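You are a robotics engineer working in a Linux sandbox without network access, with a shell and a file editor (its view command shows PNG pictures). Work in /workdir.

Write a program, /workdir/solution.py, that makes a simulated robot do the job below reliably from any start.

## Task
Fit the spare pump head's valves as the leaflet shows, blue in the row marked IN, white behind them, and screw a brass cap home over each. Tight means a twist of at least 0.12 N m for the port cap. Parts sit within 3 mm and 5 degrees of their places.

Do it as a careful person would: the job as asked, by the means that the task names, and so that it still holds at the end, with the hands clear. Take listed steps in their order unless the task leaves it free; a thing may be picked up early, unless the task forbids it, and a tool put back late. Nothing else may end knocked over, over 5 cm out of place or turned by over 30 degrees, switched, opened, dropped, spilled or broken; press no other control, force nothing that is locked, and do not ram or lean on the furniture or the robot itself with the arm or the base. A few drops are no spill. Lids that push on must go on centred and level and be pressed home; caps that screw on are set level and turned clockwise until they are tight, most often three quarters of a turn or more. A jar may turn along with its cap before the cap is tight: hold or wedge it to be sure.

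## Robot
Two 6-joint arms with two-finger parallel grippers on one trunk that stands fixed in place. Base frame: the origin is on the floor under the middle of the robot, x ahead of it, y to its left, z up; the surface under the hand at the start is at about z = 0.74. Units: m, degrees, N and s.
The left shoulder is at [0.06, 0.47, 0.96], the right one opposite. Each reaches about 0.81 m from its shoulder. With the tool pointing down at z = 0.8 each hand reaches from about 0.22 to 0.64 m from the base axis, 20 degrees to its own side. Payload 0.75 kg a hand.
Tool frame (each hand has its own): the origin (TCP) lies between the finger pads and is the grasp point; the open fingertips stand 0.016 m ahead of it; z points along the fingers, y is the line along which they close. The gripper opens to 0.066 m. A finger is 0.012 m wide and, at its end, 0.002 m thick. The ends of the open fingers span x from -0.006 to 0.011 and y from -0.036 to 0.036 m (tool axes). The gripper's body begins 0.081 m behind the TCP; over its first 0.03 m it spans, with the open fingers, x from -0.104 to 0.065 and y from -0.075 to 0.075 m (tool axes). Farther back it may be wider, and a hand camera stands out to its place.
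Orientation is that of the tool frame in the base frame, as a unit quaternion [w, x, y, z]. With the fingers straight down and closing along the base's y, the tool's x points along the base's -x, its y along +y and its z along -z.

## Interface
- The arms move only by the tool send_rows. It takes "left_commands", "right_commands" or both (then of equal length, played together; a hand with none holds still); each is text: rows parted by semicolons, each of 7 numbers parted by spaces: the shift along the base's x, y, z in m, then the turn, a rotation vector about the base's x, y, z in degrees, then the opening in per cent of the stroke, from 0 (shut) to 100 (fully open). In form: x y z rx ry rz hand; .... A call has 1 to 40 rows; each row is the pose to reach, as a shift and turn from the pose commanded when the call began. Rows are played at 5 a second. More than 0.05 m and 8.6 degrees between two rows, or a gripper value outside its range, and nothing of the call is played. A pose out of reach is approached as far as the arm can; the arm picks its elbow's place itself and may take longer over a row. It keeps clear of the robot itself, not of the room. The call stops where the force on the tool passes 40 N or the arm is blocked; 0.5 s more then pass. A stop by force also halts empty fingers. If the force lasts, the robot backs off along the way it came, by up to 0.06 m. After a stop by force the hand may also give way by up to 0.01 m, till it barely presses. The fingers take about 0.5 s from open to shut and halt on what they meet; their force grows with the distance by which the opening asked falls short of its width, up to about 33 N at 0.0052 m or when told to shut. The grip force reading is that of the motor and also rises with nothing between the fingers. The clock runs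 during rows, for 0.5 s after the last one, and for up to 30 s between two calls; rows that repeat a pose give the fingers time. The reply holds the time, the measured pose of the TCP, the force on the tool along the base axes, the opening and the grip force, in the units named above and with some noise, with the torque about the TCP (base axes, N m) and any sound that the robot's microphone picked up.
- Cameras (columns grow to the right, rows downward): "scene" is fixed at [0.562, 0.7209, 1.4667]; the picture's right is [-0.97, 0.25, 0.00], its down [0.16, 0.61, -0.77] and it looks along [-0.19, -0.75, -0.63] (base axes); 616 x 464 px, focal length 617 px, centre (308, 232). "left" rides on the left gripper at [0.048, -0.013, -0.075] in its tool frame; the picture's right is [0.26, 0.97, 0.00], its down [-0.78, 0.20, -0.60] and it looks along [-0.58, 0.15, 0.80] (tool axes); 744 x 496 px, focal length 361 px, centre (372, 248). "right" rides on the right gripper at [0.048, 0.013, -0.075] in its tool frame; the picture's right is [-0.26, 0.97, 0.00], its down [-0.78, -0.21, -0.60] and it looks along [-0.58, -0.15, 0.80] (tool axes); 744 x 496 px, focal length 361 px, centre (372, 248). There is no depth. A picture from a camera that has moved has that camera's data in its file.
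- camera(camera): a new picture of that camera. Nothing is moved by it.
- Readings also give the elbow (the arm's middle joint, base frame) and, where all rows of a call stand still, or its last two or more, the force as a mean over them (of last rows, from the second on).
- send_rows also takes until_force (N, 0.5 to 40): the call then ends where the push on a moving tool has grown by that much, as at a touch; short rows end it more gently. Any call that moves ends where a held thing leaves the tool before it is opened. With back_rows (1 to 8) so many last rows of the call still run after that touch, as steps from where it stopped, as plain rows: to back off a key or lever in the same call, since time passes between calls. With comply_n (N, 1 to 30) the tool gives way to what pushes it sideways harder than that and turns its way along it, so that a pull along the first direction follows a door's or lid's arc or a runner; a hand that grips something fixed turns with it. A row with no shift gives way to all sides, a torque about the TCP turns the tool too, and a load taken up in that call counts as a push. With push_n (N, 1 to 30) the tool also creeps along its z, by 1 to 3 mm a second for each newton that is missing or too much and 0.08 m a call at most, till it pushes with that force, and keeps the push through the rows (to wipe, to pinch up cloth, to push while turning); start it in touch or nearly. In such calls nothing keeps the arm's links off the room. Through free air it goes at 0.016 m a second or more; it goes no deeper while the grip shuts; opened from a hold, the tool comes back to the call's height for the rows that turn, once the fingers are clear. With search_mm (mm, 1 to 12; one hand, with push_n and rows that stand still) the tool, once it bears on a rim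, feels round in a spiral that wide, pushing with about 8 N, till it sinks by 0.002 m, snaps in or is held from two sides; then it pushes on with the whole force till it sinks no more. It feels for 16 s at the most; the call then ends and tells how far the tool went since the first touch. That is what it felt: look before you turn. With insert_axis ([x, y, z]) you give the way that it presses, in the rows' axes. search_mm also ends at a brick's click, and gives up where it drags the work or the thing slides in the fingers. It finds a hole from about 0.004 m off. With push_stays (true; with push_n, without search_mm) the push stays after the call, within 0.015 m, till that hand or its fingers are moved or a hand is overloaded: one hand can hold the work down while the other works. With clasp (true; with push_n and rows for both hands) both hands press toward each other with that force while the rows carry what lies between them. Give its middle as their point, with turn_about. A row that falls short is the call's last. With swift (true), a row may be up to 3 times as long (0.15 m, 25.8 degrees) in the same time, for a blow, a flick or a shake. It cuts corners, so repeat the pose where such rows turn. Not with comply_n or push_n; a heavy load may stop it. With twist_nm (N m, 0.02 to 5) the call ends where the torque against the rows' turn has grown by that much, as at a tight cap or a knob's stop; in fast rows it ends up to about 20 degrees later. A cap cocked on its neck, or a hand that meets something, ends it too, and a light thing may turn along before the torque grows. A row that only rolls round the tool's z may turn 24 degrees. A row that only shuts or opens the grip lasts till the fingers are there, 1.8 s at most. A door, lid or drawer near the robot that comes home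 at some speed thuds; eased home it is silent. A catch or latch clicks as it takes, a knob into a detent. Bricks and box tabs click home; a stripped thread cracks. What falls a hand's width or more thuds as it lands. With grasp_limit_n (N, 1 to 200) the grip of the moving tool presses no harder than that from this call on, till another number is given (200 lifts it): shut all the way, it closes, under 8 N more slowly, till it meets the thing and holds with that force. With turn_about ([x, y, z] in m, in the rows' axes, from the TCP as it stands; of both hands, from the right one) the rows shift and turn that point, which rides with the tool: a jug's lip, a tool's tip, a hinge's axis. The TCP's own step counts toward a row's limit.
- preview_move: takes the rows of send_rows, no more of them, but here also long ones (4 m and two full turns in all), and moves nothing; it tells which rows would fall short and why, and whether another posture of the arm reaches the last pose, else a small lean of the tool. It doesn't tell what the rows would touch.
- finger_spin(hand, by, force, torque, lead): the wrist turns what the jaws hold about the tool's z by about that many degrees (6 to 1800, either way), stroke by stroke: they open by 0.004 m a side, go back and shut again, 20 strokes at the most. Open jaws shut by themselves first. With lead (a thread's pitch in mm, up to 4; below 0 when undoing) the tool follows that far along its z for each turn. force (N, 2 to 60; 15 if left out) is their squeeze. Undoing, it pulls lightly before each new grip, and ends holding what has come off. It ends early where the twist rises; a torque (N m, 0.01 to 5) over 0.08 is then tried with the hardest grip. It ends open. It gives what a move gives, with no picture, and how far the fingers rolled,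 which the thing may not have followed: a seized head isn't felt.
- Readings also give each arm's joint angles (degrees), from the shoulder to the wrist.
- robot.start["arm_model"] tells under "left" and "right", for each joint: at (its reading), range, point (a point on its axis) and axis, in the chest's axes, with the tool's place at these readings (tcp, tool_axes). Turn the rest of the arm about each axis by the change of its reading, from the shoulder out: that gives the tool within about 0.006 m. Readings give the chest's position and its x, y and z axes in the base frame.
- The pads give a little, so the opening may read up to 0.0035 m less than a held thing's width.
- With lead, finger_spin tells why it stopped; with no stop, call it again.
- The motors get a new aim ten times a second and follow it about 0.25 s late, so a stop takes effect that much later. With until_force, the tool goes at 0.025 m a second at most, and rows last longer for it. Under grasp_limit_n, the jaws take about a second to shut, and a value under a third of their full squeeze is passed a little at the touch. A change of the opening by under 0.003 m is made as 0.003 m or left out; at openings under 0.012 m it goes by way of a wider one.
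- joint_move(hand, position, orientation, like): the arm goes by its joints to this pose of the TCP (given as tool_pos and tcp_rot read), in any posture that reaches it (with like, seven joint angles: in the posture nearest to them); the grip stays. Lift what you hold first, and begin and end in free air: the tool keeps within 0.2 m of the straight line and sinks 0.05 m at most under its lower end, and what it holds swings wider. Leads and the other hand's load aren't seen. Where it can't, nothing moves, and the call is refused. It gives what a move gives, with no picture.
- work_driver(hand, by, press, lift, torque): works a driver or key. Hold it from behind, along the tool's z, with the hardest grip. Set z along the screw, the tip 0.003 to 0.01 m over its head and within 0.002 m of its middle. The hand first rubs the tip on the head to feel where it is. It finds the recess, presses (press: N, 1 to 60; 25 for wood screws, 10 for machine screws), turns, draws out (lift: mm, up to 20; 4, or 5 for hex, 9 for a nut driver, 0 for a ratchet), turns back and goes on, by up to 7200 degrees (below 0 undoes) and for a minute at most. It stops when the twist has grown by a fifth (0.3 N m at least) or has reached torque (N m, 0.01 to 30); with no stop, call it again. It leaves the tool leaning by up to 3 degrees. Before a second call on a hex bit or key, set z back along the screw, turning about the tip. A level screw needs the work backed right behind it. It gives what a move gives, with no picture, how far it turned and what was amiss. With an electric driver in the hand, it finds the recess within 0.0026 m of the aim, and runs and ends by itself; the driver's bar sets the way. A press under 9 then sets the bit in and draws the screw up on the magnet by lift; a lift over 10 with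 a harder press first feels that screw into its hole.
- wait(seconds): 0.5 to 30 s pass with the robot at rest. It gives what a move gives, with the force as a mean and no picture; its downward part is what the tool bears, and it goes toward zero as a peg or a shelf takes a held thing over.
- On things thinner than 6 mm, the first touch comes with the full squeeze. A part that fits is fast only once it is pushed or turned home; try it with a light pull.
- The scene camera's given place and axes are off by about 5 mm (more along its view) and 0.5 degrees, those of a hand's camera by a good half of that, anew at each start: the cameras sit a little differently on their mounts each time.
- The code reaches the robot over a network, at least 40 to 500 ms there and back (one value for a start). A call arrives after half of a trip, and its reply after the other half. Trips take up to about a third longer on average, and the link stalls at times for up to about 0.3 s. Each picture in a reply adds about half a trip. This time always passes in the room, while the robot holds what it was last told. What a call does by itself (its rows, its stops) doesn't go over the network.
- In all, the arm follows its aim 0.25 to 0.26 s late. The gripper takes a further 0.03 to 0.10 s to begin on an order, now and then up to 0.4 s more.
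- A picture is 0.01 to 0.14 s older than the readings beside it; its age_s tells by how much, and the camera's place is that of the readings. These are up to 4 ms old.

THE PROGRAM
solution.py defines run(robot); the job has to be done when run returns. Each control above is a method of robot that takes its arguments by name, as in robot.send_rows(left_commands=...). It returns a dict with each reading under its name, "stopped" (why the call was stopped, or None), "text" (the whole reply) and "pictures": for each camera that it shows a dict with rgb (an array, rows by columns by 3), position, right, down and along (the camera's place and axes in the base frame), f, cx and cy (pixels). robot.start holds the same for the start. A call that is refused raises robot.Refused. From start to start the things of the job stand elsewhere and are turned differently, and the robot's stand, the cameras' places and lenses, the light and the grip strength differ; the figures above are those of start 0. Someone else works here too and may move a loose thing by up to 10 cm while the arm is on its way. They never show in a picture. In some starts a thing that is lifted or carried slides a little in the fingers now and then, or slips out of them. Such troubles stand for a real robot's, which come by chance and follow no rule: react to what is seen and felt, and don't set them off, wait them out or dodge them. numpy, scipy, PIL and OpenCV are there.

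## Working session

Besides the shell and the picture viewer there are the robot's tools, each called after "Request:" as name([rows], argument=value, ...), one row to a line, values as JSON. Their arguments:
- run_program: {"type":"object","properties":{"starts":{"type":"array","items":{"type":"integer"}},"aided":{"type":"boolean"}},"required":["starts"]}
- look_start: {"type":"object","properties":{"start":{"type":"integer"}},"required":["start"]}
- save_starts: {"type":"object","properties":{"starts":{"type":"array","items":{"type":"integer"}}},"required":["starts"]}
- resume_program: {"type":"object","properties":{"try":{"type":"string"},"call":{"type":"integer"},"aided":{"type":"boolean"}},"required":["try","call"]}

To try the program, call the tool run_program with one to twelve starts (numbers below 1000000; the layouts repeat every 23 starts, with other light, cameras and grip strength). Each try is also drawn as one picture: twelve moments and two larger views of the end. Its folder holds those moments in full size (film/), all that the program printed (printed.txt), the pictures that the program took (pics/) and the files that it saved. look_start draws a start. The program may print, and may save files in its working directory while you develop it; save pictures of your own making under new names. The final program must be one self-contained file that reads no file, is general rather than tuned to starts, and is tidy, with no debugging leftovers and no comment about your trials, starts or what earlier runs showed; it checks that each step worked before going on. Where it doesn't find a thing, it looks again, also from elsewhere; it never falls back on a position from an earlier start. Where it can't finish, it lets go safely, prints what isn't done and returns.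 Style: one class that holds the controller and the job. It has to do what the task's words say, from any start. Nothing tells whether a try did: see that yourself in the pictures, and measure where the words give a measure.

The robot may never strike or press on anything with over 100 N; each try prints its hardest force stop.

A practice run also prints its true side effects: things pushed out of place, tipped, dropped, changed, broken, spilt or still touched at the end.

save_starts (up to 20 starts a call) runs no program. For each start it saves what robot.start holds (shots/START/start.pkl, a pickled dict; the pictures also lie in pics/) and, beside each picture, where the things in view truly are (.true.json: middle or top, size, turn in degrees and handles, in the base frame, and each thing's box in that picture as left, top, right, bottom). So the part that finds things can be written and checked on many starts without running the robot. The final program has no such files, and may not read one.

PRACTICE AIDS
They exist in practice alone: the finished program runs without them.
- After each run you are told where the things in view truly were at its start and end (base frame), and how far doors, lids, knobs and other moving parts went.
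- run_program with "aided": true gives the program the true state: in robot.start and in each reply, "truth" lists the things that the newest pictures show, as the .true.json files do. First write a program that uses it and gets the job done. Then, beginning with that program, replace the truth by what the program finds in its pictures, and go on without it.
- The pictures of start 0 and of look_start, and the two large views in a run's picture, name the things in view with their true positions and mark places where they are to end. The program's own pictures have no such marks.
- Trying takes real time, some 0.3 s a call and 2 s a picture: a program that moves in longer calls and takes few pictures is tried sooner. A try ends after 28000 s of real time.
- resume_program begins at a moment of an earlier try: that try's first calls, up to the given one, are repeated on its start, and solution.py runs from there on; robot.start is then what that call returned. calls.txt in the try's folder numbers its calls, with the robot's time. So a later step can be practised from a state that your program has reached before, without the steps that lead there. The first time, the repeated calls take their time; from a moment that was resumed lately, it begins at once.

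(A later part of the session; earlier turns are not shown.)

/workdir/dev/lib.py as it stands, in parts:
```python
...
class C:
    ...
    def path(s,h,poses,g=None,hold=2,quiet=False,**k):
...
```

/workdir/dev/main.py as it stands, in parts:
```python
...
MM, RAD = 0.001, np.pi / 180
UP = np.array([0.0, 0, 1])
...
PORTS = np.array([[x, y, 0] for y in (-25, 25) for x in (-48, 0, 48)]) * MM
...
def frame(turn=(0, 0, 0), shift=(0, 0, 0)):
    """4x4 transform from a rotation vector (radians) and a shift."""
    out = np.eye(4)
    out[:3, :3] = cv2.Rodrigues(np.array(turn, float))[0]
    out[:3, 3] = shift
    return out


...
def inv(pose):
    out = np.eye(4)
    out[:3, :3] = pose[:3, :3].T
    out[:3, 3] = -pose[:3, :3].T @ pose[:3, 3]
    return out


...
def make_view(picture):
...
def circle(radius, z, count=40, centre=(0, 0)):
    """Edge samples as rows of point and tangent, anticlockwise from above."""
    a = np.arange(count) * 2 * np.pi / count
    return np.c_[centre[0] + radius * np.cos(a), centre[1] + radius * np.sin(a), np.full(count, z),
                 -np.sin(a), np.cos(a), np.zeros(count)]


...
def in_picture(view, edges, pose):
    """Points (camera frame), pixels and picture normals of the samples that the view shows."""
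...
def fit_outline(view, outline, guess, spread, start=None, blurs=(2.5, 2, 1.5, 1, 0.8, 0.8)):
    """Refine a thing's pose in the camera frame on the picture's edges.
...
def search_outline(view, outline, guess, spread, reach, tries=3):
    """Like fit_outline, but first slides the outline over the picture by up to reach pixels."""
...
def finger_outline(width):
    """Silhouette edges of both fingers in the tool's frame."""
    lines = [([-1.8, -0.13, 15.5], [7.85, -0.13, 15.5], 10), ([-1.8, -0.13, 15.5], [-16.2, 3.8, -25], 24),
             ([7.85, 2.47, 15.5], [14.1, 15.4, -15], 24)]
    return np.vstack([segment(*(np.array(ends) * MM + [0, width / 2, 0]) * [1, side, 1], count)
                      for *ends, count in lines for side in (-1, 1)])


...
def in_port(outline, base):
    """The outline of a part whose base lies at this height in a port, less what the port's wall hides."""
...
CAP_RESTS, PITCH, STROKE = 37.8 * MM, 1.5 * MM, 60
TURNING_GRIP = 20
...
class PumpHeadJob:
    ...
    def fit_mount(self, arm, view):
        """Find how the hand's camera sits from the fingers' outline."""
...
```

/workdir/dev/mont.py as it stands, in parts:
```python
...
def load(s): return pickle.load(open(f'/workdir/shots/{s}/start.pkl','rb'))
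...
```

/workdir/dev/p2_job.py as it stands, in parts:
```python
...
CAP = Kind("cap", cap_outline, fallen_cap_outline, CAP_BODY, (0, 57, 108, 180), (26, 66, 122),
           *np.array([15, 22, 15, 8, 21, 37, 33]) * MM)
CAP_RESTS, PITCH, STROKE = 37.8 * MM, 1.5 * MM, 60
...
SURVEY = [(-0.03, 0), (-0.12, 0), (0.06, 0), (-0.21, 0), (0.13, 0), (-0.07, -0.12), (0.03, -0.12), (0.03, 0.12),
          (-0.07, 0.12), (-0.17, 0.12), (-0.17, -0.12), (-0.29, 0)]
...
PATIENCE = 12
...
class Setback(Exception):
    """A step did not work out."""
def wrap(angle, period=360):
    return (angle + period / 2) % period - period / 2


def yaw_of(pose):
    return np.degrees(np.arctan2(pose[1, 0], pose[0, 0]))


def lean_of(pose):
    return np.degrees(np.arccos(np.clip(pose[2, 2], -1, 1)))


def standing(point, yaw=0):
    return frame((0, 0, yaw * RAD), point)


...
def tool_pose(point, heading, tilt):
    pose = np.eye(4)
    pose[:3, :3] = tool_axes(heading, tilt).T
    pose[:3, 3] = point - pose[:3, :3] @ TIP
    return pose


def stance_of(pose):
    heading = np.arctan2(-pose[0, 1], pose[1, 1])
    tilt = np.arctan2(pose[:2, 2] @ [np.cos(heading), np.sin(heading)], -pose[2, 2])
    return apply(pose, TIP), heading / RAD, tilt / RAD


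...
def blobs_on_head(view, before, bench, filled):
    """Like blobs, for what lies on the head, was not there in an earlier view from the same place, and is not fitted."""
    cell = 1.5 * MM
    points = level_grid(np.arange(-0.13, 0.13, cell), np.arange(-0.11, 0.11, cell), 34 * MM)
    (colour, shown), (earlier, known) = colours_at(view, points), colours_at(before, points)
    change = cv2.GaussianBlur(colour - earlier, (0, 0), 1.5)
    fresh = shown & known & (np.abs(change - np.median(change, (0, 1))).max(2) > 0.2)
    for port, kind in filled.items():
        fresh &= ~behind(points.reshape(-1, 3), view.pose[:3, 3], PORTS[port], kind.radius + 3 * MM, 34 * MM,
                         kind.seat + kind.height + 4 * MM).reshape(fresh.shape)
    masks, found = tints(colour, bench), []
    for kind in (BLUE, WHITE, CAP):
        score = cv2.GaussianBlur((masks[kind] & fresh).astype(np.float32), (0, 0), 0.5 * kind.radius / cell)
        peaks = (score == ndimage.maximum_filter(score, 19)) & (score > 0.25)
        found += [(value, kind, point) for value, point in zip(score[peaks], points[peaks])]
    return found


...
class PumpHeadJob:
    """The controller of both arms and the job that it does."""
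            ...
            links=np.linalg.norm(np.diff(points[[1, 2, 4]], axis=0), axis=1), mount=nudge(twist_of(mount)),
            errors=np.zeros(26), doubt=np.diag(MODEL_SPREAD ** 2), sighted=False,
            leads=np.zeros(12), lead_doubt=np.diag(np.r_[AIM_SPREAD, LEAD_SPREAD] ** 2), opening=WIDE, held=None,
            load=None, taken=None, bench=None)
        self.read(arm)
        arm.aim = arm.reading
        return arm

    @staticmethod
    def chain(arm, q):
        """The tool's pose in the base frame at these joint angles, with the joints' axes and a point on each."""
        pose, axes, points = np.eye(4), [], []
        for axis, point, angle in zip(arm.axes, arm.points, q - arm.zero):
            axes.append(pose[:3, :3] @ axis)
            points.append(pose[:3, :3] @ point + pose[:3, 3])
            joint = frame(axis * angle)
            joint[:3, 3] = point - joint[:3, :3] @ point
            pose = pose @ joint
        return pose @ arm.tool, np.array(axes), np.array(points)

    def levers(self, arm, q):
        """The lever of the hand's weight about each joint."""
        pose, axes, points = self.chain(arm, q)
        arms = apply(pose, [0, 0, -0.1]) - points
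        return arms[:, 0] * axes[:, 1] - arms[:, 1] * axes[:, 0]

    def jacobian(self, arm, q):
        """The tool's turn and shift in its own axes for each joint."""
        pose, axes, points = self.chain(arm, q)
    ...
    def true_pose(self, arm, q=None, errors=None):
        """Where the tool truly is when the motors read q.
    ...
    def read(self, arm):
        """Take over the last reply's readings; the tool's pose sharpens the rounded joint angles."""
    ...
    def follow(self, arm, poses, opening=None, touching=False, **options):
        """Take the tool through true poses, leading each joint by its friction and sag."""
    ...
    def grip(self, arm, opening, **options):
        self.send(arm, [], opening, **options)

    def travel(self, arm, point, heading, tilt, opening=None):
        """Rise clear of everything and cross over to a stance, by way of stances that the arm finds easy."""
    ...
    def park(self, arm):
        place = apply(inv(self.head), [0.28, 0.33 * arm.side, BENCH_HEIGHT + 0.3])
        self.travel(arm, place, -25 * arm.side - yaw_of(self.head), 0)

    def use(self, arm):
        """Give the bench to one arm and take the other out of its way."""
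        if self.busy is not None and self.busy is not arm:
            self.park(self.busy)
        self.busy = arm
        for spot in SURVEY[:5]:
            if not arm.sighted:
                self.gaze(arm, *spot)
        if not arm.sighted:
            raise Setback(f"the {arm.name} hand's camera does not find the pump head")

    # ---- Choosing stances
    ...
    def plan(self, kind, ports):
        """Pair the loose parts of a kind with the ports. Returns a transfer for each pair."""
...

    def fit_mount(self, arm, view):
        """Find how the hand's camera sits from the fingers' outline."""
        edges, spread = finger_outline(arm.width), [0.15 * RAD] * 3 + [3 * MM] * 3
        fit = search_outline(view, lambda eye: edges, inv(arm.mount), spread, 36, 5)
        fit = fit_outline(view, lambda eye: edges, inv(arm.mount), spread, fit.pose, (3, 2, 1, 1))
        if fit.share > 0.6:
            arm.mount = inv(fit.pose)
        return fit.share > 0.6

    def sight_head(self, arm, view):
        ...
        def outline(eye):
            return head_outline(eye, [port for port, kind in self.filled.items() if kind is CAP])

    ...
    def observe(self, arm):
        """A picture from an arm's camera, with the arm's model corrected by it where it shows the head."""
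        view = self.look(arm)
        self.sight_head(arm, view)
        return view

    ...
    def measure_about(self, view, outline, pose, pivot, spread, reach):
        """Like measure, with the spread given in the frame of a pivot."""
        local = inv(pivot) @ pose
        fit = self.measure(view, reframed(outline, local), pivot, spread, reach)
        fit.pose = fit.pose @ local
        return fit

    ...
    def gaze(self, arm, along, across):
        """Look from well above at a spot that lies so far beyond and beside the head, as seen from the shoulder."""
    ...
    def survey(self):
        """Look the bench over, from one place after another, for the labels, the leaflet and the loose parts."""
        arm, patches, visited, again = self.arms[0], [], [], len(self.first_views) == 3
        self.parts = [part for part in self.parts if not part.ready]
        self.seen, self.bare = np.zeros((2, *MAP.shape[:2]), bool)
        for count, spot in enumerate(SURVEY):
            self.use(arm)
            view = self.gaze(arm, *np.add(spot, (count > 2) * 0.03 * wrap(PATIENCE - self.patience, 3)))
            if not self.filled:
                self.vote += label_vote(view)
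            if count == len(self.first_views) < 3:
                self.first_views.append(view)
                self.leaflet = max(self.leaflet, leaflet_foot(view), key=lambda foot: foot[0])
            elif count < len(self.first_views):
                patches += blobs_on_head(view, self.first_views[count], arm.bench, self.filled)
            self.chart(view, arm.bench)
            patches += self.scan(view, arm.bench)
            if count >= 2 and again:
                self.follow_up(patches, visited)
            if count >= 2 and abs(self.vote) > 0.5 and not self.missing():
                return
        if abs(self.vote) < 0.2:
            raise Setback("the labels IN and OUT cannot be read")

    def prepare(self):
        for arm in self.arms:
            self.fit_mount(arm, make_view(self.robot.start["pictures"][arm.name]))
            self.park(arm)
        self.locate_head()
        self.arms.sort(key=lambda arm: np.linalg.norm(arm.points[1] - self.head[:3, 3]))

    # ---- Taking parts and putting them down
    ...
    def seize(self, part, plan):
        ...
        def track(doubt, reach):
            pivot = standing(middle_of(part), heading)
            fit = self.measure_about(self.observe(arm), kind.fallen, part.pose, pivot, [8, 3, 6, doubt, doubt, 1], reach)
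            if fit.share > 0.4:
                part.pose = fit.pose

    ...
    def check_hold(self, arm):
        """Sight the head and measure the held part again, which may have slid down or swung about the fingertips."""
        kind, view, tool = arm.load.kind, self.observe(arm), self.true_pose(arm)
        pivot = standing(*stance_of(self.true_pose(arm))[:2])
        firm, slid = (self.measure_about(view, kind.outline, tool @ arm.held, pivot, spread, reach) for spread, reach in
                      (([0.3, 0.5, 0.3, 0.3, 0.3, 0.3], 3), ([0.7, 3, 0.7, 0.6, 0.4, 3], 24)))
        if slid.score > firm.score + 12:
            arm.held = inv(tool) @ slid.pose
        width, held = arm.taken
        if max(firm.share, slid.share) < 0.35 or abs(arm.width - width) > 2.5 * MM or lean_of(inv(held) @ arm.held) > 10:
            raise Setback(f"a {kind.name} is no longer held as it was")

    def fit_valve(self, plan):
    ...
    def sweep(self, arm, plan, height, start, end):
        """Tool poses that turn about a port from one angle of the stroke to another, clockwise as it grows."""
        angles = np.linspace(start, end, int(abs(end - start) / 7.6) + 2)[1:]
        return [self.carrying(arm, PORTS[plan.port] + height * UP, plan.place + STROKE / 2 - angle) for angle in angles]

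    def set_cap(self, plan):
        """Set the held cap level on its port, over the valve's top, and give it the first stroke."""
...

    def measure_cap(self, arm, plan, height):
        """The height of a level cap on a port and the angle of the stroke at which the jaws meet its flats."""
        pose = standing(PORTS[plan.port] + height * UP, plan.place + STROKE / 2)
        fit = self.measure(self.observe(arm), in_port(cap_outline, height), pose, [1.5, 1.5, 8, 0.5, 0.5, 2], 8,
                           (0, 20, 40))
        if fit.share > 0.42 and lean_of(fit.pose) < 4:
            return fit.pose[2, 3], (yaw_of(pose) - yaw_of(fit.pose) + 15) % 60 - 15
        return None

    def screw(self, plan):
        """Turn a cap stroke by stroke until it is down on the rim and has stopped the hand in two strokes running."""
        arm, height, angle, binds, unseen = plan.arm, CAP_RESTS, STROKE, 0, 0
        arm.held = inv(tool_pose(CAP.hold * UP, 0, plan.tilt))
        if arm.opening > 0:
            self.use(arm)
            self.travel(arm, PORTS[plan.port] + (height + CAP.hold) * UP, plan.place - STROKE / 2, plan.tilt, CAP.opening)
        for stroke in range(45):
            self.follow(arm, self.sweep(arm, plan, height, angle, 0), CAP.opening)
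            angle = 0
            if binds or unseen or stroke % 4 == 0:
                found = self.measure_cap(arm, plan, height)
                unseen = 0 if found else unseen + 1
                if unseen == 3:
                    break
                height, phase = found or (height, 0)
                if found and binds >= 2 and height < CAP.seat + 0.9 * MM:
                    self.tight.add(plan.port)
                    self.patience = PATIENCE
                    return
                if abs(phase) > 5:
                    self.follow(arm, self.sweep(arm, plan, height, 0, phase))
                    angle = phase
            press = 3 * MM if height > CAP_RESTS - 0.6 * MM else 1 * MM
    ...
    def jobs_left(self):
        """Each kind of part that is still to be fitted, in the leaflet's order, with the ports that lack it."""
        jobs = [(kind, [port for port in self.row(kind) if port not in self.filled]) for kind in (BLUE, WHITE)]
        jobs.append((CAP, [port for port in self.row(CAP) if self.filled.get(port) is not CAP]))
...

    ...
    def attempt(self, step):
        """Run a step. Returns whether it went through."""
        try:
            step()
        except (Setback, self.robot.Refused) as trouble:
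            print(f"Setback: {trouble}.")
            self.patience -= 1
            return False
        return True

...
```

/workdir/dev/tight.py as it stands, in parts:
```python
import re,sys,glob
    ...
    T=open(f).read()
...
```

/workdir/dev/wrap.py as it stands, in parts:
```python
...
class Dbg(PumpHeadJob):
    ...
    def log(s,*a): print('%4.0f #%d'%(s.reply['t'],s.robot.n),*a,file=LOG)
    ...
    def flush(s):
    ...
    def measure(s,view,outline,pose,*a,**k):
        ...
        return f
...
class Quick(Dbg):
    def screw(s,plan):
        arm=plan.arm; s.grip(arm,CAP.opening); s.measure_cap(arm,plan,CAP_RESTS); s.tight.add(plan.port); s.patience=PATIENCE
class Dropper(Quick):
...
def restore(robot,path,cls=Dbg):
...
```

```bash
cd /workdir && python3 - <<'E'
import re
p='dev/p2_job.py'; s=open(p).read()
def rep(a,b):
    global s
    assert s.count(a)==1,(s.count(a),a)
    s=s.replace(a,b)
rep('''    """Like blobs, for what lies on the head, was not there in an earlier view from the same place, and is not fitted."""''',
    '''    """Like blobs, for what lies loose on the head and was not there in an earlier view from the same place."""''')
rep('''        for spot in SURVEY[:5]:
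            if not arm.sighted:
                self.gaze(arm, *spot)
        if not arm.sighted:
            raise Setback(f"the {arm.name} hand's camera does not find the pump head")
''','''        for spot in SURVEY:
            if arm.sighted and arm.bench is not None:
                return
            self.gaze(arm, *spot)
        raise Setback(f"the {arm.name} hand's camera does not find the pump head")
''')
rep('''        arm, patches, visited, again = self.arms[0], [], [], len(self.first_views) == 3
''','''        arm, patches, again = self.arms[0], [], len(self.first_views) == 3
        visited = list(self.doubted) if self.patience > PATIENCE - 4 else []
''')
rep('''            if count >= 2 and again:
''','''            if count >= 3 and again:
''')
rep('''            fit = self.measure_about(self.observe(arm), kind.fallen, part.pose, pivot, [8, 3, 6, doubt, doubt, 1], reach)
''','''            spread = [8, 3, 6, doubt, doubt, 1]
            fit = self.measure_about(self.observe(arm), kind.fallen, part.pose, pivot, spread, reach)
''')
rep('''        pivot = standing(*stance_of(self.true_pose(arm))[:2])
''','''        pivot = standing(*stance_of(tool)[:2])
''')
rep('''        width, held = arm.taken
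        if max(firm.share, slid.share) < 0.35 or abs(arm.width - width) > 2.5 * MM or lean_of(inv(held) @ arm.held) > 10:
''','''        width, held = arm.taken
        askew = abs(arm.width - width) > 2.5 * MM or lean_of(inv(held) @ arm.held) > 10
        if askew or max(firm.share, slid.share) < 0.35:
''')
rep('''            self.travel(arm, PORTS[plan.port] + (height + CAP.hold) * UP, plan.place - STROKE / 2, plan.tilt, CAP.opening)
''','''            point = PORTS[plan.port] + (height + CAP.hold) * UP
            self.travel(arm, point, plan.place - STROKE / 2, plan.tilt, CAP.opening)
''')
open(p,'w').write(s)
E
python3 dev/build.py; awk 'length>120{print FILENAME": "FNR}' dev/main.py; cat dev/build.py; ls shots | wc -l
cat > dev/mt.py <<'E'
import sys,pickle,glob; sys.path.insert(0,'/workdir/dev')
from main import *
class R: pass
out=[]
for f in sorted(glob.glob('/workdir/shots/*/start.pkl')):
    r=R(); r.start=pickle.load(open(f,'rb')); j=PumpHeadJob(r)
    for arm in j.arms:
        v=make_view(r.start['pictures'][arm.name])
        edges, spread = finger_outline(arm.width), [0.15 * RAD] * 3 + [3 * MM] * 3
        fit = search_outline(v, lambda eye: edges, inv(arm.mount), spread, 36, 5)
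        fit = fit_outline(v, lambda eye: edges, inv(arm.mount), spread, fit.pose, (3, 2, 1, 1))
        out.append((round(fit.share,2),f.split('/')[-2],arm.name))
print(sorted(out)[:8],len(out))
E
python3 dev/mt.py; grep -h CHECKPOINT runs/022_start44/log.txt | tr '\n' ';' | cut -c1-600
```

```text
import glob
open('/workdir/dev/main.py','w').write(''.join(open(f).read() for f in sorted(glob.glob('/workdir/dev/p[0-9]_*.py'))))
40
[(np.float64(0.69), '34', 'left'), (np.float64(0.91), '13', 'right'), (np.float64(0.91), '14', 'right'), (np.float64(0.91), '22', 'right'), (np.float64(0.91), '8', 'right'), (np.float64(0.92), '15', 'right'), (np.float64(0.92), '18', 'right'), (np.float64(0.92), '23', 'right')] 80
   5 #3 CHECKPOINT survey;  25 #13 CHECKPOINT blue valve[0, 1, 2];  51 #31 CHECKPOINT blue valve[1, 2];  73 #50 CHECKPOINT blue valve[1];  97 #69 CHECKPOINT white valve[3, 4, 5]; 118 #87 CHECKPOINT white valve[3, 4]; 137 #102 CHECKPOINT white valve[3]; 156 #117 CHECKPOINT cap[3, 4, 5, 0, 1, 2]; 309 #183 CHECKPOINT cap[4, 5, 0, 1, 2]; 471 #258 CHECKPOINT cap[5, 0, 1, 2]; 621 #326 CHECKPOINT cap[0, 1, 2]; 770 #397 CHECKPOINT cap[1, 2]; 924 #465 CHECKPOINT cap[2];
```

```bash
cd /workdir && cat > dev/mt2.py <<'E'
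import sys,pickle,glob; sys.path.insert(0,'/workdir/dev')
from main import *
class R: pass
r=R(); r.start=pickle.load(open('/workdir/shots/34/start.pkl','rb')); j=PumpHeadJob(r); arm=j.arms[0]
v=make_view(r.start['pictures'][arm.name]); m0=arm.mount.copy(); j.fit_mount(arm,v); print((arm.mount-m0)[:3,3]*1000)
im=v.rgb.astype('u1').copy()
for u,w in in_picture(v,finger_outline(arm.width),inv(arm.mount))[2]: cv2.circle(im,(int(round(u)),int(round(w))),1,(255,0,0),-1)
cv2.imwrite('/tmp/a.png',im[...,::-1])
E
python3 dev/mt2.py
```

```text
[-6.13288162  0.81977751 -0.31525847]
```

View /tmp/a.png

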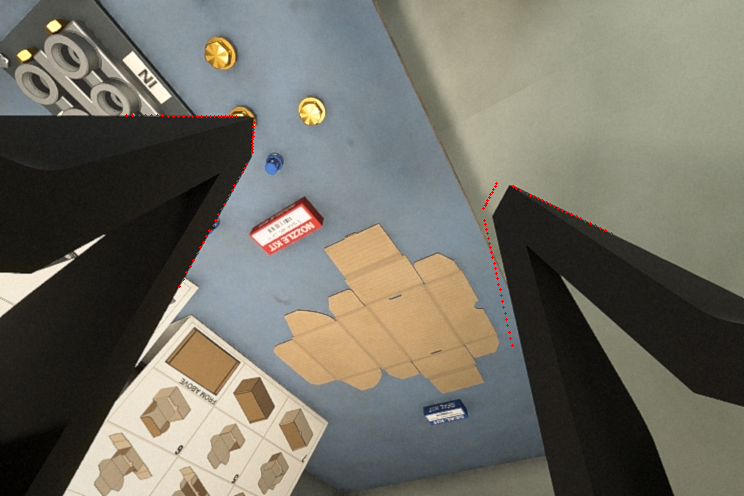

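```bash
cd /workdir && python3 - <<'E'
p='dev/p2_job.py'; s=open(p).read()
def rep(a,b):
    global s
    assert s.count(a)==1,(s.count(a),a)
    s=s.replace(a,b)
rep('''    def fit_mount(self, arm, view):
        """Find how the hand's camera sits from the fingers' outline."""
        edges, spread = finger_outline(arm.width), [0.15 * RAD] * 3 + [3 * MM] * 3
        fit = search_outline(view, lambda eye: edges, inv(arm.mount), spread, 36, 5)
        fit = fit_outline(view, lambda eye: edges, inv(arm.mount), spread, fit.pose, (3, 2, 1, 1))
        if fit.share > 0.6:
            arm.mount = inv(fit.pose)
        return fit.share > 0.6
''','''    @staticmethod
    def fit_mount(arm, picture):
        """Find how the hand's camera sits from the fingers' outline. Returns whether the outline fits well."""
        view, edges, spread = make_view(picture), finger_outline(arm.width), [0.15 * RAD] * 3 + [3 * MM] * 3
        fits = []
        for depth in np.array([-6, -3, 0, 3, 6]) * MM:
            fit = search_outline(view, lambda eye: edges, frame(shift=depth * UP) @ inv(arm.mount), spread, 40)
            fits.append(fit_outline(view, lambda eye: edges, inv(arm.mount), spread, fit.pose, (3, 2, 1, 1)))
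        fit = max(fits, key=lambda fit: fit.score)
        if fit.share > 0.6:
            arm.mount = inv(fit.pose)
        return fit.share > 0.85
''')
rep('''            self.fit_mount(arm, make_view(self.robot.start["pictures"][arm.name]))
            self.park(arm)
''','''            self.park(arm)
            if not self.fit_mount(arm, self.robot.start["pictures"][arm.name]):
                self.fit_mount(arm, self.robot.camera(camera=arm.name)["pictures"][arm.name])
''')
open(p,'w').write(s)
E
python3 dev/build.py
cat > dev/mt.py <<'E'
import sys,pickle,glob,time; sys.path.insert(0,'/workdir/dev')
from main import *
class R: pass
out=[];D=[]
for f in sorted(glob.glob('/workdir/shots/*/start.pkl')):
    r=R(); r.start=pickle.load(open(f,'rb')); j=PumpHeadJob(r)
    for arm in j.arms:
        m0=arm.mount.copy(); t=time.time()
        ok=j.fit_mount(arm,r.start['pictures'][arm.name]); d=(arm.mount-m0)[:3,3]*1000; D.append(d)
        if not ok or '/34/' in f: print(f,arm.name,ok,d.round(1),round(time.time()-t,2))
D=np.array(D); print(D.mean(0).round(2),D.std(0).round(2),np.abs(D).max(0).round(1))
E
python3 dev/mt.py
```

```text
/workdir/shots/34/start.pkl left True [-7.6 -0.1  4.5] 0.86
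/workdir/shots/34/start.pkl right True [-1.3  0.6 -3.1] 0.85
[-0.06  0.35  0.25] [2.39 1.64 2.59] [7.6 4.2 6.5]
```

```bash
cd /workdir && cat > solution.py <<'E'
import sys; sys.path.insert(0,'/workdir/dev')
from wrap import *
class Cocked(Dbg):
    lean=0
    def check_hold(s,arm): s.observe(arm)
    def fetch(s,plan):
        super().fetch(plan); arm=plan.arm
        arm.held=arm.held@standing(0*UP,0)@frame((s.lean*RAD,0,0))
def run(robot):
    c=restore(robot,'022_start44/ck_117.pkl',Cocked)
    for lean in (5,9,13):
        c.lean=lean; c.log('LEAN',lean)
        plan=c.plan(CAP,c.jobs_left()[0][1])[0]; arm=plan.arm
        c.fetch(plan)
        try: c.set_cap(plan)
        except Setback as e: c.log('SETBACK',e); break
        height=CAP_RESTS; angle=STROKE
        arm.held = inv(tool_pose(CAP.hold * UP, 0, plan.tilt))
        for k in range(5):
            c.follow(arm, c.sweep(arm, plan, height, angle, 0), CAP.opening)
            c.measure_cap(arm,plan,height)
            c.follow(arm, c.sweep(arm, plan, height - 3*MM, 0, STROKE), 0, touching=True,twist_nm=0.25, grasp_limit_n=TURNING_GRIP)
            angle = wrap(plan.place + STROKE / 2 - stance_of(c.true_pose(arm))[1])
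        c.grip(arm,CAP.opening); c.measure_cap(arm,plan,height)
    c.flush()
E
```

```text
(no output)
```

Request:
resume_program(try="022_start44", call=117)

```text
start 44: the program ran to its end; ended at 233 s after 42 calls; force stops 0; side effects: none; picture: runs/023_start44/film.png
truly, at the start (base frame, m): inlet valve middle [0.626, 0.214, 0.753], turned -129.0 degrees; inlet valve middle [0.668, 0.128, 0.753], turned -34.0 degrees; inlet valve middle [0.704, 0.15, 0.753], turned -125.0 degrees; outlet valve middle [0.382, -0.011, 0.753], turned -146.0 degrees; outlet valve middle [0.435, -0.055, 0.753], turned -91.0 degrees; outlet valve middle [0.485, -0.079, 0.753], turned -67.0 degrees; port cap middle [0.453, 0.282, 0.751], turned 74.0 degrees; port cap middle [0.582, 0.236, 0.751], turned -137.0 degrees; port cap middle [0.47, 0.201, 0.751], turned -106.0 degrees; port cap middle [0.408, 0.153, 0.751], turned -50.0 degrees; port cap middle [0.438, 0.108, 0.751], turned -46.0 degrees; port cap middle [0.325, 0.173, 0.751], turned -145.0 degrees; nozzle kit box middle [0.647, 0.265, 0.75], turned -42.0 degrees; brown mailer right inner wall middle [0.666, 0.376, 0.741], turned to -0.0 degrees (shut 90.0, open 0.0); brown mailer right wall top middle [0.69, 0.4, 0.741], turned to -0.0 degrees (shut 90.0, open 0.0); leaflet middle [0.741, -0.074, 0.873], turned -131.0 degrees
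truly, at the end (base frame, m): inlet valve middle [0.487, 0.042, 0.773], turned -23.0 degrees; outlet valve middle [0.522, 0.006, 0.773], turned -95.0 degrees; port cap middle [0.453, 0.282, 0.751], turned 74.0 degrees; port cap middle [0.582, 0.236, 0.751], turned -137.0 degrees; port cap middle [0.481, 0.167, 0.751], turned 99.0 degrees; port cap middle [0.438, 0.107, 0.751], turned -49.0 degrees; port cap middle [0.325, 0.173, 0.751], turned -145.0 degrees; nozzle kit box middle [0.647, 0.265, 0.75], turned -42.0 degrees; tap lever middle [0.5, -0.454, 1.02], turned to -0.0 degrees (shut 0.0, open 90.0); leaflet middle [0.741, -0.074, 0.873], turned -131.0 degrees; brown mailer right inner wall middle [0.666, 0.376, 0.741], turned to -0.0 degrees (shut 90.0, open 0.0); brown mailer right wall top middle [0.69, 0.4, 0.741], turned to -0.0 degrees (shut 90.0, open 0.0); brown mailer right outer wall middle [0.714, 0.424, 0.741], turned to -0.0 degrees (shut 90.0, open 0.0); brown mailer right back ear middle [0.781, 0.375, 0.741], turned to 0.0 degrees (shut 90.0, open 0.0); brown mailer right lid wing middle [0.844, 0.322, 0.741], turned to 0.0 degrees (shut 90.0, open 0.0)
truly, parts that move: brown mailer right inner wall turns from 90 (shut) to 0 (open) degrees: -0 at the start, -0 to -0 on the way, -0 at the end; brown mailer right wall top turns from 90 (shut) to 0 (open) degrees: -0 at the start, -0 to -0 on the way, -0 at the end; brown mailer right back ear turns from 90 (shut) to 0 (open) degrees: 0 at the start, 0 to 0 on the way, 0 at the end; brown mailer right lid wing turns from 90 (shut) to 0 (open) degrees: 0 at the start, 0 to 0 on the way, 0 at the end; brown mailer right outer wall turns from 90 (shut) to 0 (open) degrees: -0 at the start, -0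 to -0 on the way, -0 at the end; tap lever turns from 0 (shut) to 90 (open) degrees: -0 at the start, -0 to -0 on the way, -0 at the end
```

```bash
cd /workdir && grep -v "miss\|sight" runs/023_start44/log.txt | cut -c1-175 | head -70
```

```text
 156 #117 LEAN 5
 156 #117 PLAN left cap [-52.7 -148.2] port 3 tilt 30.0 pick 152 place 98 cost 0.21
 161 #118    l  8 tip [-15.9 -167.2 86.2] h151.7 t29.9 w36.5 F [6.1 -5.6 -3.3] Tz -0.09
 161 #119   look 37
 161 #119   fit cap_o True 0.79 149 [-52.7 -149.0 -0.5] yaw 29.9 lean 0.1 moved [0.1 0.0 -0.8 -0.5 -0.7 -0.5]
 161 #119   fit valve False 0.06 100 [-96.9 -300.8 0.4] yaw 0.0 lean 0.0 moved [0.0 0.0 -0.0 -2.4 -5.8 0.4]
 161 #119   fit valve False 0.29 158 [-341.2 -55.2 2.3] yaw 0.0 lean 0.1 moved [-0.0 -0.1 -0.0 -12.7 7.3 2.3]
 161 #119   fit valve False 0.30 157 [-262.4 -30.1 0.4] yaw 0.0 lean 0.0 moved [0.0 0.0 0.0 -2.9 -2.1 0.4]
 161 #119   fit valve False 0.26 158 [-343.7 6.8 2.2] yaw 0.0 lean 0.1 moved [-0.0 -0.1 0.0 -9.2 7.8 2.2]
 161 #119   fit valve False 0.37 157 [-343.4 26.4 2.4] yaw 0.0 lean 0.1 moved [-0.0 -0.0 0.0 -11.9 3.4 2.4]
 161 #119   fit valve False 0.40 123 [-62.9 83.5 -0.4] yaw 0.0 lean 0.1 moved [-0.1 -0.0 0.0 0.1 -1.0 -0.4]
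 161 #119   fit valve False 0.45 54 [-60.0 130.4 1.1] yaw 0.0 lean 0.1 moved [-0.0 -0.0 0.0 1.5 8.4 1.1]
 161 #119   fit cap_o True 0.63 160 [-157.1 -95.1 -0.4] yaw -2.4 lean 0.0 moved [-0.0 0.0 -2.4 -13.1 6.4 -0.4]
 161 #119   fit cap_o False 0.36 162 [-353.4 26.6 2.2] yaw 26.3 lean 0.1 moved [0.0 -0.1 26.3 -6.9 6.6 2.2]
 165 #120    l  5 tip [-53.9 -150.7 18.2] h152.0 t30.3 w36.5 F [-4.6 4.8 3.1] Tz 0.13
 165 #121   look 38
 165 #121   fit cap_o True 0.79 151 [-52.6 -149.6 -0.3] yaw 29.2 lean 0.1 moved [0.0 -0.0 -0.7 -0.2 -0.6 -0.3]
 167 #122    l  1 tip [-54.1 -150.9 14.9] h151.8 t30.2 w36.5 F [-4.6 5.7 3.8] Tz 0.14
 168 #123    l  1 tip [-52.1 -149.5 14.5] h151.3 t30.0 w36.5 F [-1.6 0.9 -0.4] Tz 0.12
 169 #124    l  0 tip [-51.9 -149.6 14.4] h151.2 t29.7 w21.1 F [-2.2 1.8 0.6] Tz -0.03
 169 #125   look 39
 169 #125   fit cap_o True 0.76 100 [-52.6 -149.4 -0.2] yaw 149.5 lean 0.1 moved [-0.0 0.0 -2.1 0.1 -0.3 0.0]
 172 #126    l  10 tip [-47.6 21.9 63.8] h128.4 t29.1 w21.1 F [-11.0 11.1 0.9] Tz 0.04
 172 #127   look 40
 173 #128    l  1 tip [-48.6 25.3 62.4] h128.3 t29.6 w21.1 F [12.0 -11.9 -3.3] Tz 0.08
 174 #129    l  1 tip [-48.0 24.8 63.2] h128.2 t29.7 w21.0 F [12.2 -12.9 -4.1] Tz 0.08
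 175 #130    l  1 tip [-48.4 24.1 63.5] h128.3 t29.7 w21.0 F [6.0 -5.7 -3.8] Tz 0.01
 177 #131    l  5 tip [-47.4 23.8 53.1] h128.4 t29.8 w21.0 F [-3.6 2.1 5.7] Tz 0.09
 179 #132    l  8 tip [-48.4 24.3 51.8] h67.8 t29.6 w21.0 F [-19.9 12.0 5.2] Tz 0.07
 182 #133    l  8 tip [-47.2 25.6 53.9] h128.0 t30.1 w37.0 F [-10.9 10.1 1.7] Tz -0.07
 182 #134   look 41
 182 #134   fit visib True 0.79 152 [-48.2 25.2 36.8] yaw 128.0 lean 0.2 moved [-0.1 0.1 -0.2 0.3 0.0 -1.0]
 187 #135    l  8 tip [-47.6 26.1 54.9] h68.5 t30.6 w21.1 F [-11.2 7.2 1.5] Tz 0.08
 189 #136    l  8 tip [-46.6 25.3 53.2] h128.1 t30.3 w37.1 F [-10.6 10.7 1.5] Tz -0.06
 189 #137   look 42
 189 #137   fit visib True 0.79 151 [-48.2 25.2 36.6] yaw 128.7 lean 0.2 moved [-0.0 0.2 0.5 0.3 0.0 -1.2]
 194 #138    l  8 tip [-47.7 25.9 53.4] h68.2 t30.4 w21.1 F [-11.3 7.1 2.4] Tz 0.07
 196 #139    l  8 tip [-47.5 23.7 52.6] h128.2 t29.8 w37.1 F [-11.2 10.5 1.4] Tz -0.06
 196 #140   look 43
 196 #140   fit visib True 0.78 151 [-48.2 25.2 36.4] yaw 128.3 lean 0.2 moved [-0.1 0.2 0.1 0.3 0.0 -1.4]
 201 #141    l  8 tip [-48.0 24.9 52.7] h68.2 t29.9 w21.1 F [-15.5 9.3 4.5] Tz 0.05
 204 #142    l  8 tip [-48.8 25.3 53.0] h128.1 t30.2 w37.1 F [-11.2 10.4 1.8] Tz -0.08
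 204 #143   look 44
 204 #143   fit visib True 0.76 151 [-48.2 25.2 36.1] yaw 128.3 lean 0.2 moved [-0.1 0.1 0.1 0.3 -0.0 -1.7]
 208 #144    l  8 tip [-47.4 26.5 54.3] h68.3 t30.6 w21.1 F [-10.4 4.7 2.8] Tz 0.08
 211 #145    l  8 tip [-48.4 25.3 52.9] h128.3 t30.0 w37.1 F [-6.8 6.0 2.5] Tz -0.05
 211 #146   look 45
 211 #146   fit visib True 0.77 151 [-48.2 25.2 35.9] yaw 128.6 lean 0.1 moved [-0.0 0.1 0.5 0.3 0.1 -1.9]
 216 #147    l  8 tip [-47.7 25.8 52.0] h68.3 t30.4 w21.1 F [-13.3 7.4 1.9] Tz 0.06
 216 #148    l  0 tip [-47.3 25.4 50.9] h67.9 t30.1 w37.1 F [-12.0 7.9 1.0] Tz 0.07
 216 #149   look 46
 216 #149   fit visib True 0.65 151 [-47.9 25.1 35.9] yaw 128.5 lean 0.2 moved [-0.1 0.1 0.3 0.0 -0.1 -1.9]
 216 #149 LEAN 9
 216 #149 PLAN left cap [24.8 -158.4] port 4 tilt 30.0 pick 143 place 104 cost 0.37
 222 #150    l  13 tip [58.2 -180.6 86.4] h142.7 t30.2 w37.1 F [4.5 -6.4 -4.3] Tz -0.08
 222 #151   look 47
 222 #151   fit cap_o True 0.78 148 [24.5 -159.7 -1.0] yaw 24.9 lean 0.1 moved [0.1 -0.0 4.4 -0.8 -1.1 -1.0]
 222 #151   fit valve False 0.05 98 [-49.4 -302.7 0.4] yaw 0.0 lean 0.0 moved [0.0 0.0 -0.0 -2.9 -4.7 0.4]
 222 #151   fit valve False 0.32 157 [-64.7 -73.8 -0.1] yaw -0.0 lean 0.1 moved [0.0 -0.1 -0.0 -6.2 -3.8 -0.1]
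 222 #151   fit valve False 0.48 158 [-300.6 -78.3 -4.5] yaw 0.0 lean 0.1 moved [0.0 0.0 -0.0 21.9 -9.8 -4.5]
 222 #151   fit valve True 0.52 158 [-275.0 -24.3 3.0] yaw 0.0 lean 0.1 moved [-0.0 -0.1 -0.0 -12.5 0.7 3.0]
 222 #151   fit valve False 0.39 157 [-332.9 22.1 2.6] yaw 0.0 lean 0.1 moved [-0.0 -0.1 0.0 -8.9 6.6 2.6]
 222 #151   fit valve False 0.36 73 [42.2 80.6 1.5] yaw 0.0 lean 0.0 moved [-0.0 -0.0 0.0 -4.3 6.6 1.5]
 222 #151   fit valve False 0.31 155 [-387.1 82.4 1.6] yaw 0.0 lean 0.1 moved [-0.0 -0.1 -0.0 -9.1 -0.6 1.6]
 222 #151   fit valve False 0.39 157 [-423.0 118.8 2.4] yaw -0.0 lean 0.1 moved [-0.1 0.0 -0.0 -3.0 8.8 2.4]
 222 #151   fit valve False 0.51 37 [52.4 133.6 1.7] yaw 0.0 lean 0.0 moved [-0.0 -0.0 0.0 -3.1 10.1 1.7]
 222 #151   fit cap_o True 0.60 162 [-152.5 -97.2 1.3] yaw -2.4 lean 0.0 moved [-0.0 0.0 -2.4 -14.5 5.8 1.3]
 222 #151   fit cap_o False 0.34 162 [-346.5 -58.9 2.7] yaw 2.5 lean 0.1 moved [0.0 -0.0 2.5 -9.0 6.6 2.7]
 226 #152    l  4 tip [25.2 -162.2 20.5] h142.7 t30.0 w37.1 F [-4.4 5.6 3.0] Tz 0.11
 226 #153   look 48
```

```bash
cd /workdir && grep -v "miss\|sight\|fit valve" runs/023_start44/log.txt | cut -c1-175 | tail -14; cat runs/023_start44/printed.txt | head
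```

```text
 222 #151   fit cap_o True 0.78 148 [24.5 -159.7 -1.0] yaw 24.9 lean 0.1 moved [0.1 -0.0 4.4 -0.8 -1.1 -1.0]
 222 #151   fit cap_o True 0.60 162 [-152.5 -97.2 1.3] yaw -2.4 lean 0.0 moved [-0.0 0.0 -2.4 -14.5 5.8 1.3]
 222 #151   fit cap_o False 0.34 162 [-346.5 -58.9 2.7] yaw 2.5 lean 0.1 moved [0.0 -0.0 2.5 -9.0 6.6 2.7]
 226 #152    l  4 tip [25.2 -162.2 20.5] h142.7 t30.0 w37.1 F [-4.4 5.6 3.0] Tz 0.11
 226 #153   look 48
 226 #153   fit cap_o True 0.82 144 [24.4 -160.2 -0.9] yaw 25.4 lean 0.1 moved [0.1 -0.0 0.6 -0.3 -0.4 -0.9]
 228 #154    l  1 tip [24.5 -161.5 15.0] h142.7 t30.0 w37.1 F [-4.3 5.3 4.0] Tz 0.16
 228 #155    l  1 tip [24.1 -161.0 13.0] h142.7 t30.0 w37.1 F [-4.2 4.5 4.0] Tz 0.11
 229 #156    l  1 tip [23.9 -161.1 14.2] h143.1 t29.9 w37.1 F [0.4 -0.7 -4.5] Tz -0.02
 230 #157    l  0 tip [24.2 -160.4 15.2] h143.1 t30.0 w20.9 F [2.3 -2.4 -0.5] Tz 0.1
 230 #158   look 49
 230 #158   fit cap_o True 0.80 100 [23.5 -160.1 -0.5] yaw 144.3 lean 0.1 moved [-0.0 -0.1 1.6 0.7 0.5 0.4]
 233 #159    l  11 tip [9.4 -68.5 86.3] h138.8 t29.8 w0.0 F [-1.2 2.8 -0.5] Tz -0.12 STOP stopped in row 7 (left hand): the held thing left the tool; the commanded pose is now
 233 #159 SETBACK the left arm was stopped: stopped in row 7 (left hand): the held thing left the tool; the commanded pose is now the measured one
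```

View /workdir/runs/023_start44/v050.jpg

```text
The path /workdir/runs/023_start44/v050.jpg does not exist. Please provide a valid path.
```

```bash
cd /workdir && sed -i 's/for lean in (5,9,13)/for lean in (9,13,-17)/; s/for k in range(5)/for k in range(4)/' solution.py && sed -i 's/except Setback as e: c.log(.SETBACK.,e); break/except Setback as e: c.log("SETBACK",e); c.let_go(arm); continue/' solution.py
```

```text
(no output)
```

Request:
resume_program(try="022_start44", call=117)

```text
start 44: the program ran to its end; ended at 327 s after 147 calls; force stops 0; side effects: none; picture: runs/024_start44/film.png
truly, at the start (base frame, m): inlet valve middle [0.626, 0.214, 0.753], turned -129.0 degrees; inlet valve middle [0.668, 0.128, 0.753], turned -34.0 degrees; inlet valve middle [0.704, 0.15, 0.753], turned -125.0 degrees; outlet valve middle [0.382, -0.011, 0.753], turned -146.0 degrees; outlet valve middle [0.435, -0.055, 0.753], turned -91.0 degrees; outlet valve middle [0.485, -0.079, 0.753], turned -67.0 degrees; port cap middle [0.453, 0.282, 0.751], turned 74.0 degrees; port cap middle [0.582, 0.236, 0.751], turned -137.0 degrees; port cap middle [0.47, 0.201, 0.751], turned -106.0 degrees; port cap middle [0.408, 0.153, 0.751], turned -50.0 degrees; port cap middle [0.438, 0.108, 0.751], turned -46.0 degrees; port cap middle [0.325, 0.173, 0.751], turned -145.0 degrees; nozzle kit box middle [0.647, 0.265, 0.75], turned -42.0 degrees; brown mailer right inner wall middle [0.666, 0.376, 0.741], turned to -0.0 degrees (shut 90.0, open 0.0); brown mailer right wall top middle [0.69, 0.4, 0.741], turned to -0.0 degrees (shut 90.0, open 0.0); leaflet middle [0.741, -0.074, 0.873], turned -131.0 degrees
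truly, at the end (base frame, m): inlet valve middle [0.521, 0.075, 0.773], turned -165.0 degrees; inlet valve middle [0.487, 0.042, 0.773], turned -23.0 degrees; inlet valve middle [0.555, 0.11, 0.773], turned -159.0 degrees; outlet valve middle [0.557, 0.04, 0.773], turned -146.0 degrees; outlet valve middle [0.59, 0.074, 0.773], turned -42.0 degrees; outlet valve middle [0.522, 0.006, 0.773], turned -95.0 degrees; port cap middle [0.453, 0.282, 0.751], turned 74.0 degrees; port cap middle [0.582, 0.236, 0.751], turned -137.0 degrees; port cap middle [0.534, 0.301, 0.751], turned -95.0 degrees; port cap middle [0.408, 0.153, 0.751], turned -50.0 degrees; port cap middle [0.438, 0.108, 0.751], turned -46.0 degrees; port cap middle [0.325, 0.173, 0.751], turned -145.0 degrees; nozzle kit box middle [0.647, 0.265, 0.75], turned -42.0 degrees; brown mailer right inner wall middle [0.666, 0.376, 0.741], turned to -0.0 degrees (shut 90.0, open 0.0); brown mailer right wall top middle [0.69, 0.4, 0.741], turned to -0.0 degrees (shut 90.0, open 0.0); tap lever middle [0.5, -0.454, 1.02], turned to -0.0 degrees (shut 0.0, open 90.0)
truly, parts that move: brown mailer right inner wall turns from 90 (shut) to 0 (open) degrees: -0 at the start, -0 to -0 on the way, -0 at the end; brown mailer right wall top turns from 90 (shut) to 0 (open) degrees: -0 at the start, -0 to -0 on the way, -0 at the end; tap lever turns from 0 (shut) to 90 (open) degrees: -0 at the start, -0 to -0 on the way, -0 at the end; brown mailer right outer wall turns from 90 (shut) to 0 (open) degrees: -0 at the start, -0 to -0 on the way, -0 at the end; brown mailer right back ear turns from 90 (shut) to 0 (open) degrees: 0 at the start, 0 to 0 on the way, 0 at the end
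```

```bash
cd /workdir && grep -E "LEAN|SETBACK|SETDOWN|STOP| l  [4-9] tip .* 5[0-9]\.[0-9]\]" runs/024_start44/log.txt | cut -c1-150 | head -24
```

```text
 156 #117 LEAN 9
 178 #132    l  5 tip [-48.0 23.9 54.4] h128.2 t30.4 w20.9 F [-10.5 7.9 4.9] Tz 0.06
 184 #139    l  5 tip [-47.3 23.5 54.4] h128.2 t30.3 w20.9 F [-1.1 -0.7 6.5] Tz 0.08
 192 #147    l  5 tip [-47.3 23.2 54.9] h127.8 t29.9 w20.9 F [-5.5 1.5 6.7] Tz 0.08
 198 #153    l  5 tip [-46.6 22.2 55.6] h127.9 t30.6 w21.0 F [-10.9 9.0 6.7] Tz -0.03
 211 #167    l  6 tip [-49.4 23.3 57.0] h128.4 t30.8 w20.9 F [2.0 -1.5 7.8] Tz 0.08
 216 #171    l  5 tip [-51.2 26.3 57.1] h128.1 t30.3 w20.9 F [-14.9 12.5 8.2] Tz 0.01
 221 #176    l  6 tip [-50.2 24.7 57.1] h127.9 t30.7 w20.9 F [-0.9 0.6 6.7] Tz 0.09
 221 #176 SETBACK a cap does not go into its port
 230 #182 SETDOWN [-170.2 -173.5 9.9] lean 9
 231 #183 LEAN 13
 252 #200    l  5 tip [-49.5 22.8 53.6] h128.0 t30.9 w21.1 F [-8.5 7.4 4.2] Tz 0.09
 258 #206    l  5 tip [-50.2 23.0 53.4] h128.3 t30.9 w21.1 F [-7.4 7.6 5.2] Tz 0.07
 263 #211    l  6 tip [-49.4 23.9 53.3] h128.3 t30.5 w21.1 F [-2.8 3.0 7.2] Tz 0.09
 269 #217    l  6 tip [-49.8 24.2 53.3] h128.0 t31.3 w21.1 F [-1.5 1.3 5.1] Tz 0.08
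 277 #225    l  5 tip [-51.1 26.1 53.9] h128.1 t30.9 w21.1 F [-17.2 13.8 10.2] Tz 0.0
 282 #230    l  5 tip [-49.5 23.4 53.5] h128.0 t30.9 w21.1 F [2.0 -2.0 6.3] Tz 0.08
 288 #236    l  5 tip [-52.3 26.1 56.6] h128.1 t30.9 w21.1 F [-11.8 8.8 8.2] Tz -0.03
 293 #241    l  6 tip [-50.3 25.0 53.7] h128.1 t31.1 w21.1 F [-4.3 3.6 5.9] Tz 0.05
 293 #241 SETBACK a cap does not go into its port
 303 #247 SETDOWN [-170.0 -172.6 9.2] lean 13
 304 #248 LEAN -17
 317 #257 SETBACK a pose is out of reach
 326 #263 SETDOWN [-171.5 -176.7 10.7] lean 17
```

```bash
cd /workdir && python3 - <<'E'
p='dev/p2_job.py'; s=open(p).read()
def rep(a,b):
    global s
    assert s.count(a)==1,(s.count(a),a)
    s=s.replace(a,b)
rep('''    def measure_cap(self, arm, plan, height):
        """The height of a level cap on a port and the angle of the stroke at which the jaws meet its flats."""
        pose = standing(PORTS[plan.port] + height * UP, plan.place + STROKE / 2)
        fit = self.measure(self.observe(arm), in_port(cap_outline, height), pose, [1.5, 1.5, 8, 0.5, 0.5, 2], 8,
                           (0, 20, 40))
        if fit.share > 0.42 and lean_of(fit.pose) < 4:
            return fit.pose[2, 3], (yaw_of(pose) - yaw_of(fit.pose) + 15) % 60 - 15
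        return None
''','''    def measure_cap(self, arm, plan, heights):
        """The height of a level cap on a port and the angle of the stroke at which the jaws meet its flats."""
        view, heading = self.observe(arm), plan.place + STROKE / 2
        fits = [self.measure(view, in_port(cap_outline, height), standing(PORTS[plan.port] + height * UP, heading),
                             [1.5, 1.5, 8, 0.5, 0.5, 2], 8, (0, 20, 40)) for height in heights]
        fit = max(fits, key=lambda fit: fit.score)
        if fit.share > 0.42 and lean_of(fit.pose) < 4:
            return fit.pose[2, 3], (heading - yaw_of(fit.pose) + 15) % 60 - 15
        return None
''')
rep('''                found = self.measure_cap(arm, plan, height)
                unseen = 0 if found else unseen + 1
                if unseen == 3:
                    break
''','''                heights = [height] if stroke and not unseen else np.linspace(CAP.seat, CAP_RESTS, 3)
                found = self.measure_cap(arm, plan, heights)
                unseen = 0 if found else unseen + 1
                if unseen == 3 or binds == 6:
                    break
''')
rep('''        except (Setback, self.robot.Refused) as trouble:
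''','''        except (Setback, self.robot.Refused, ValueError, cv2.error) as trouble:
''')
open(p,'w').write(s)
p='dev/wrap.py'; s=open(p).read()
rep('s.measure_cap(arm,plan,CAP_RESTS)','s.measure_cap(arm,plan,np.linspace(CAP.seat, CAP_RESTS, 3))')
open(p,'w').write(s)
E
python3 dev/build.py; awk 'length>120{print FILENAME": "FNR}' dev/main.py; cp dev/main.py solution.py; python3 -c "import solution"; cat > dev/unused.py <<'E'
import ast,re,sys
src=open('/workdir/dev/main.py').read(); t=ast.parse(src)
names=[n.name for n in ast.walk(t) if isinstance(n,(ast.FunctionDef,ast.ClassDef))]
for n in t.body:
    if isinstance(n,ast.Assign): names+=[x.id for tg in n.targets for x in ast.walk(tg) if isinstance(x,ast.Name)]
print([n for n in names if len(re.findall(r'\b'+n+r'\b',src))<2])
for f in ast.walk(t):
    if isinstance(f,ast.FunctionDef):
        st={x.id for x in ast.walk(f) if isinstance(x,ast.Name) and isinstance(x.ctx,ast.Store)}|{a.arg for a in f.args.args}
        ld={x.id for x in ast.walk(f) if isinstance(x,ast.Name) and isinstance(x.ctx,ast.Load)}
        if st-ld-{'_'}: print(f.name,st-ld-{'_'})
at=[x for x in ast.walk(t) if isinstance(x,ast.Attribute)]
print({x.attr for x in at if isinstance(x.ctx,ast.Store)}-{x.attr for x in at if isinstance(x.ctx,ast.Load)})
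E
python3 dev/unused.py
```

```text
['__init__']
set()
```

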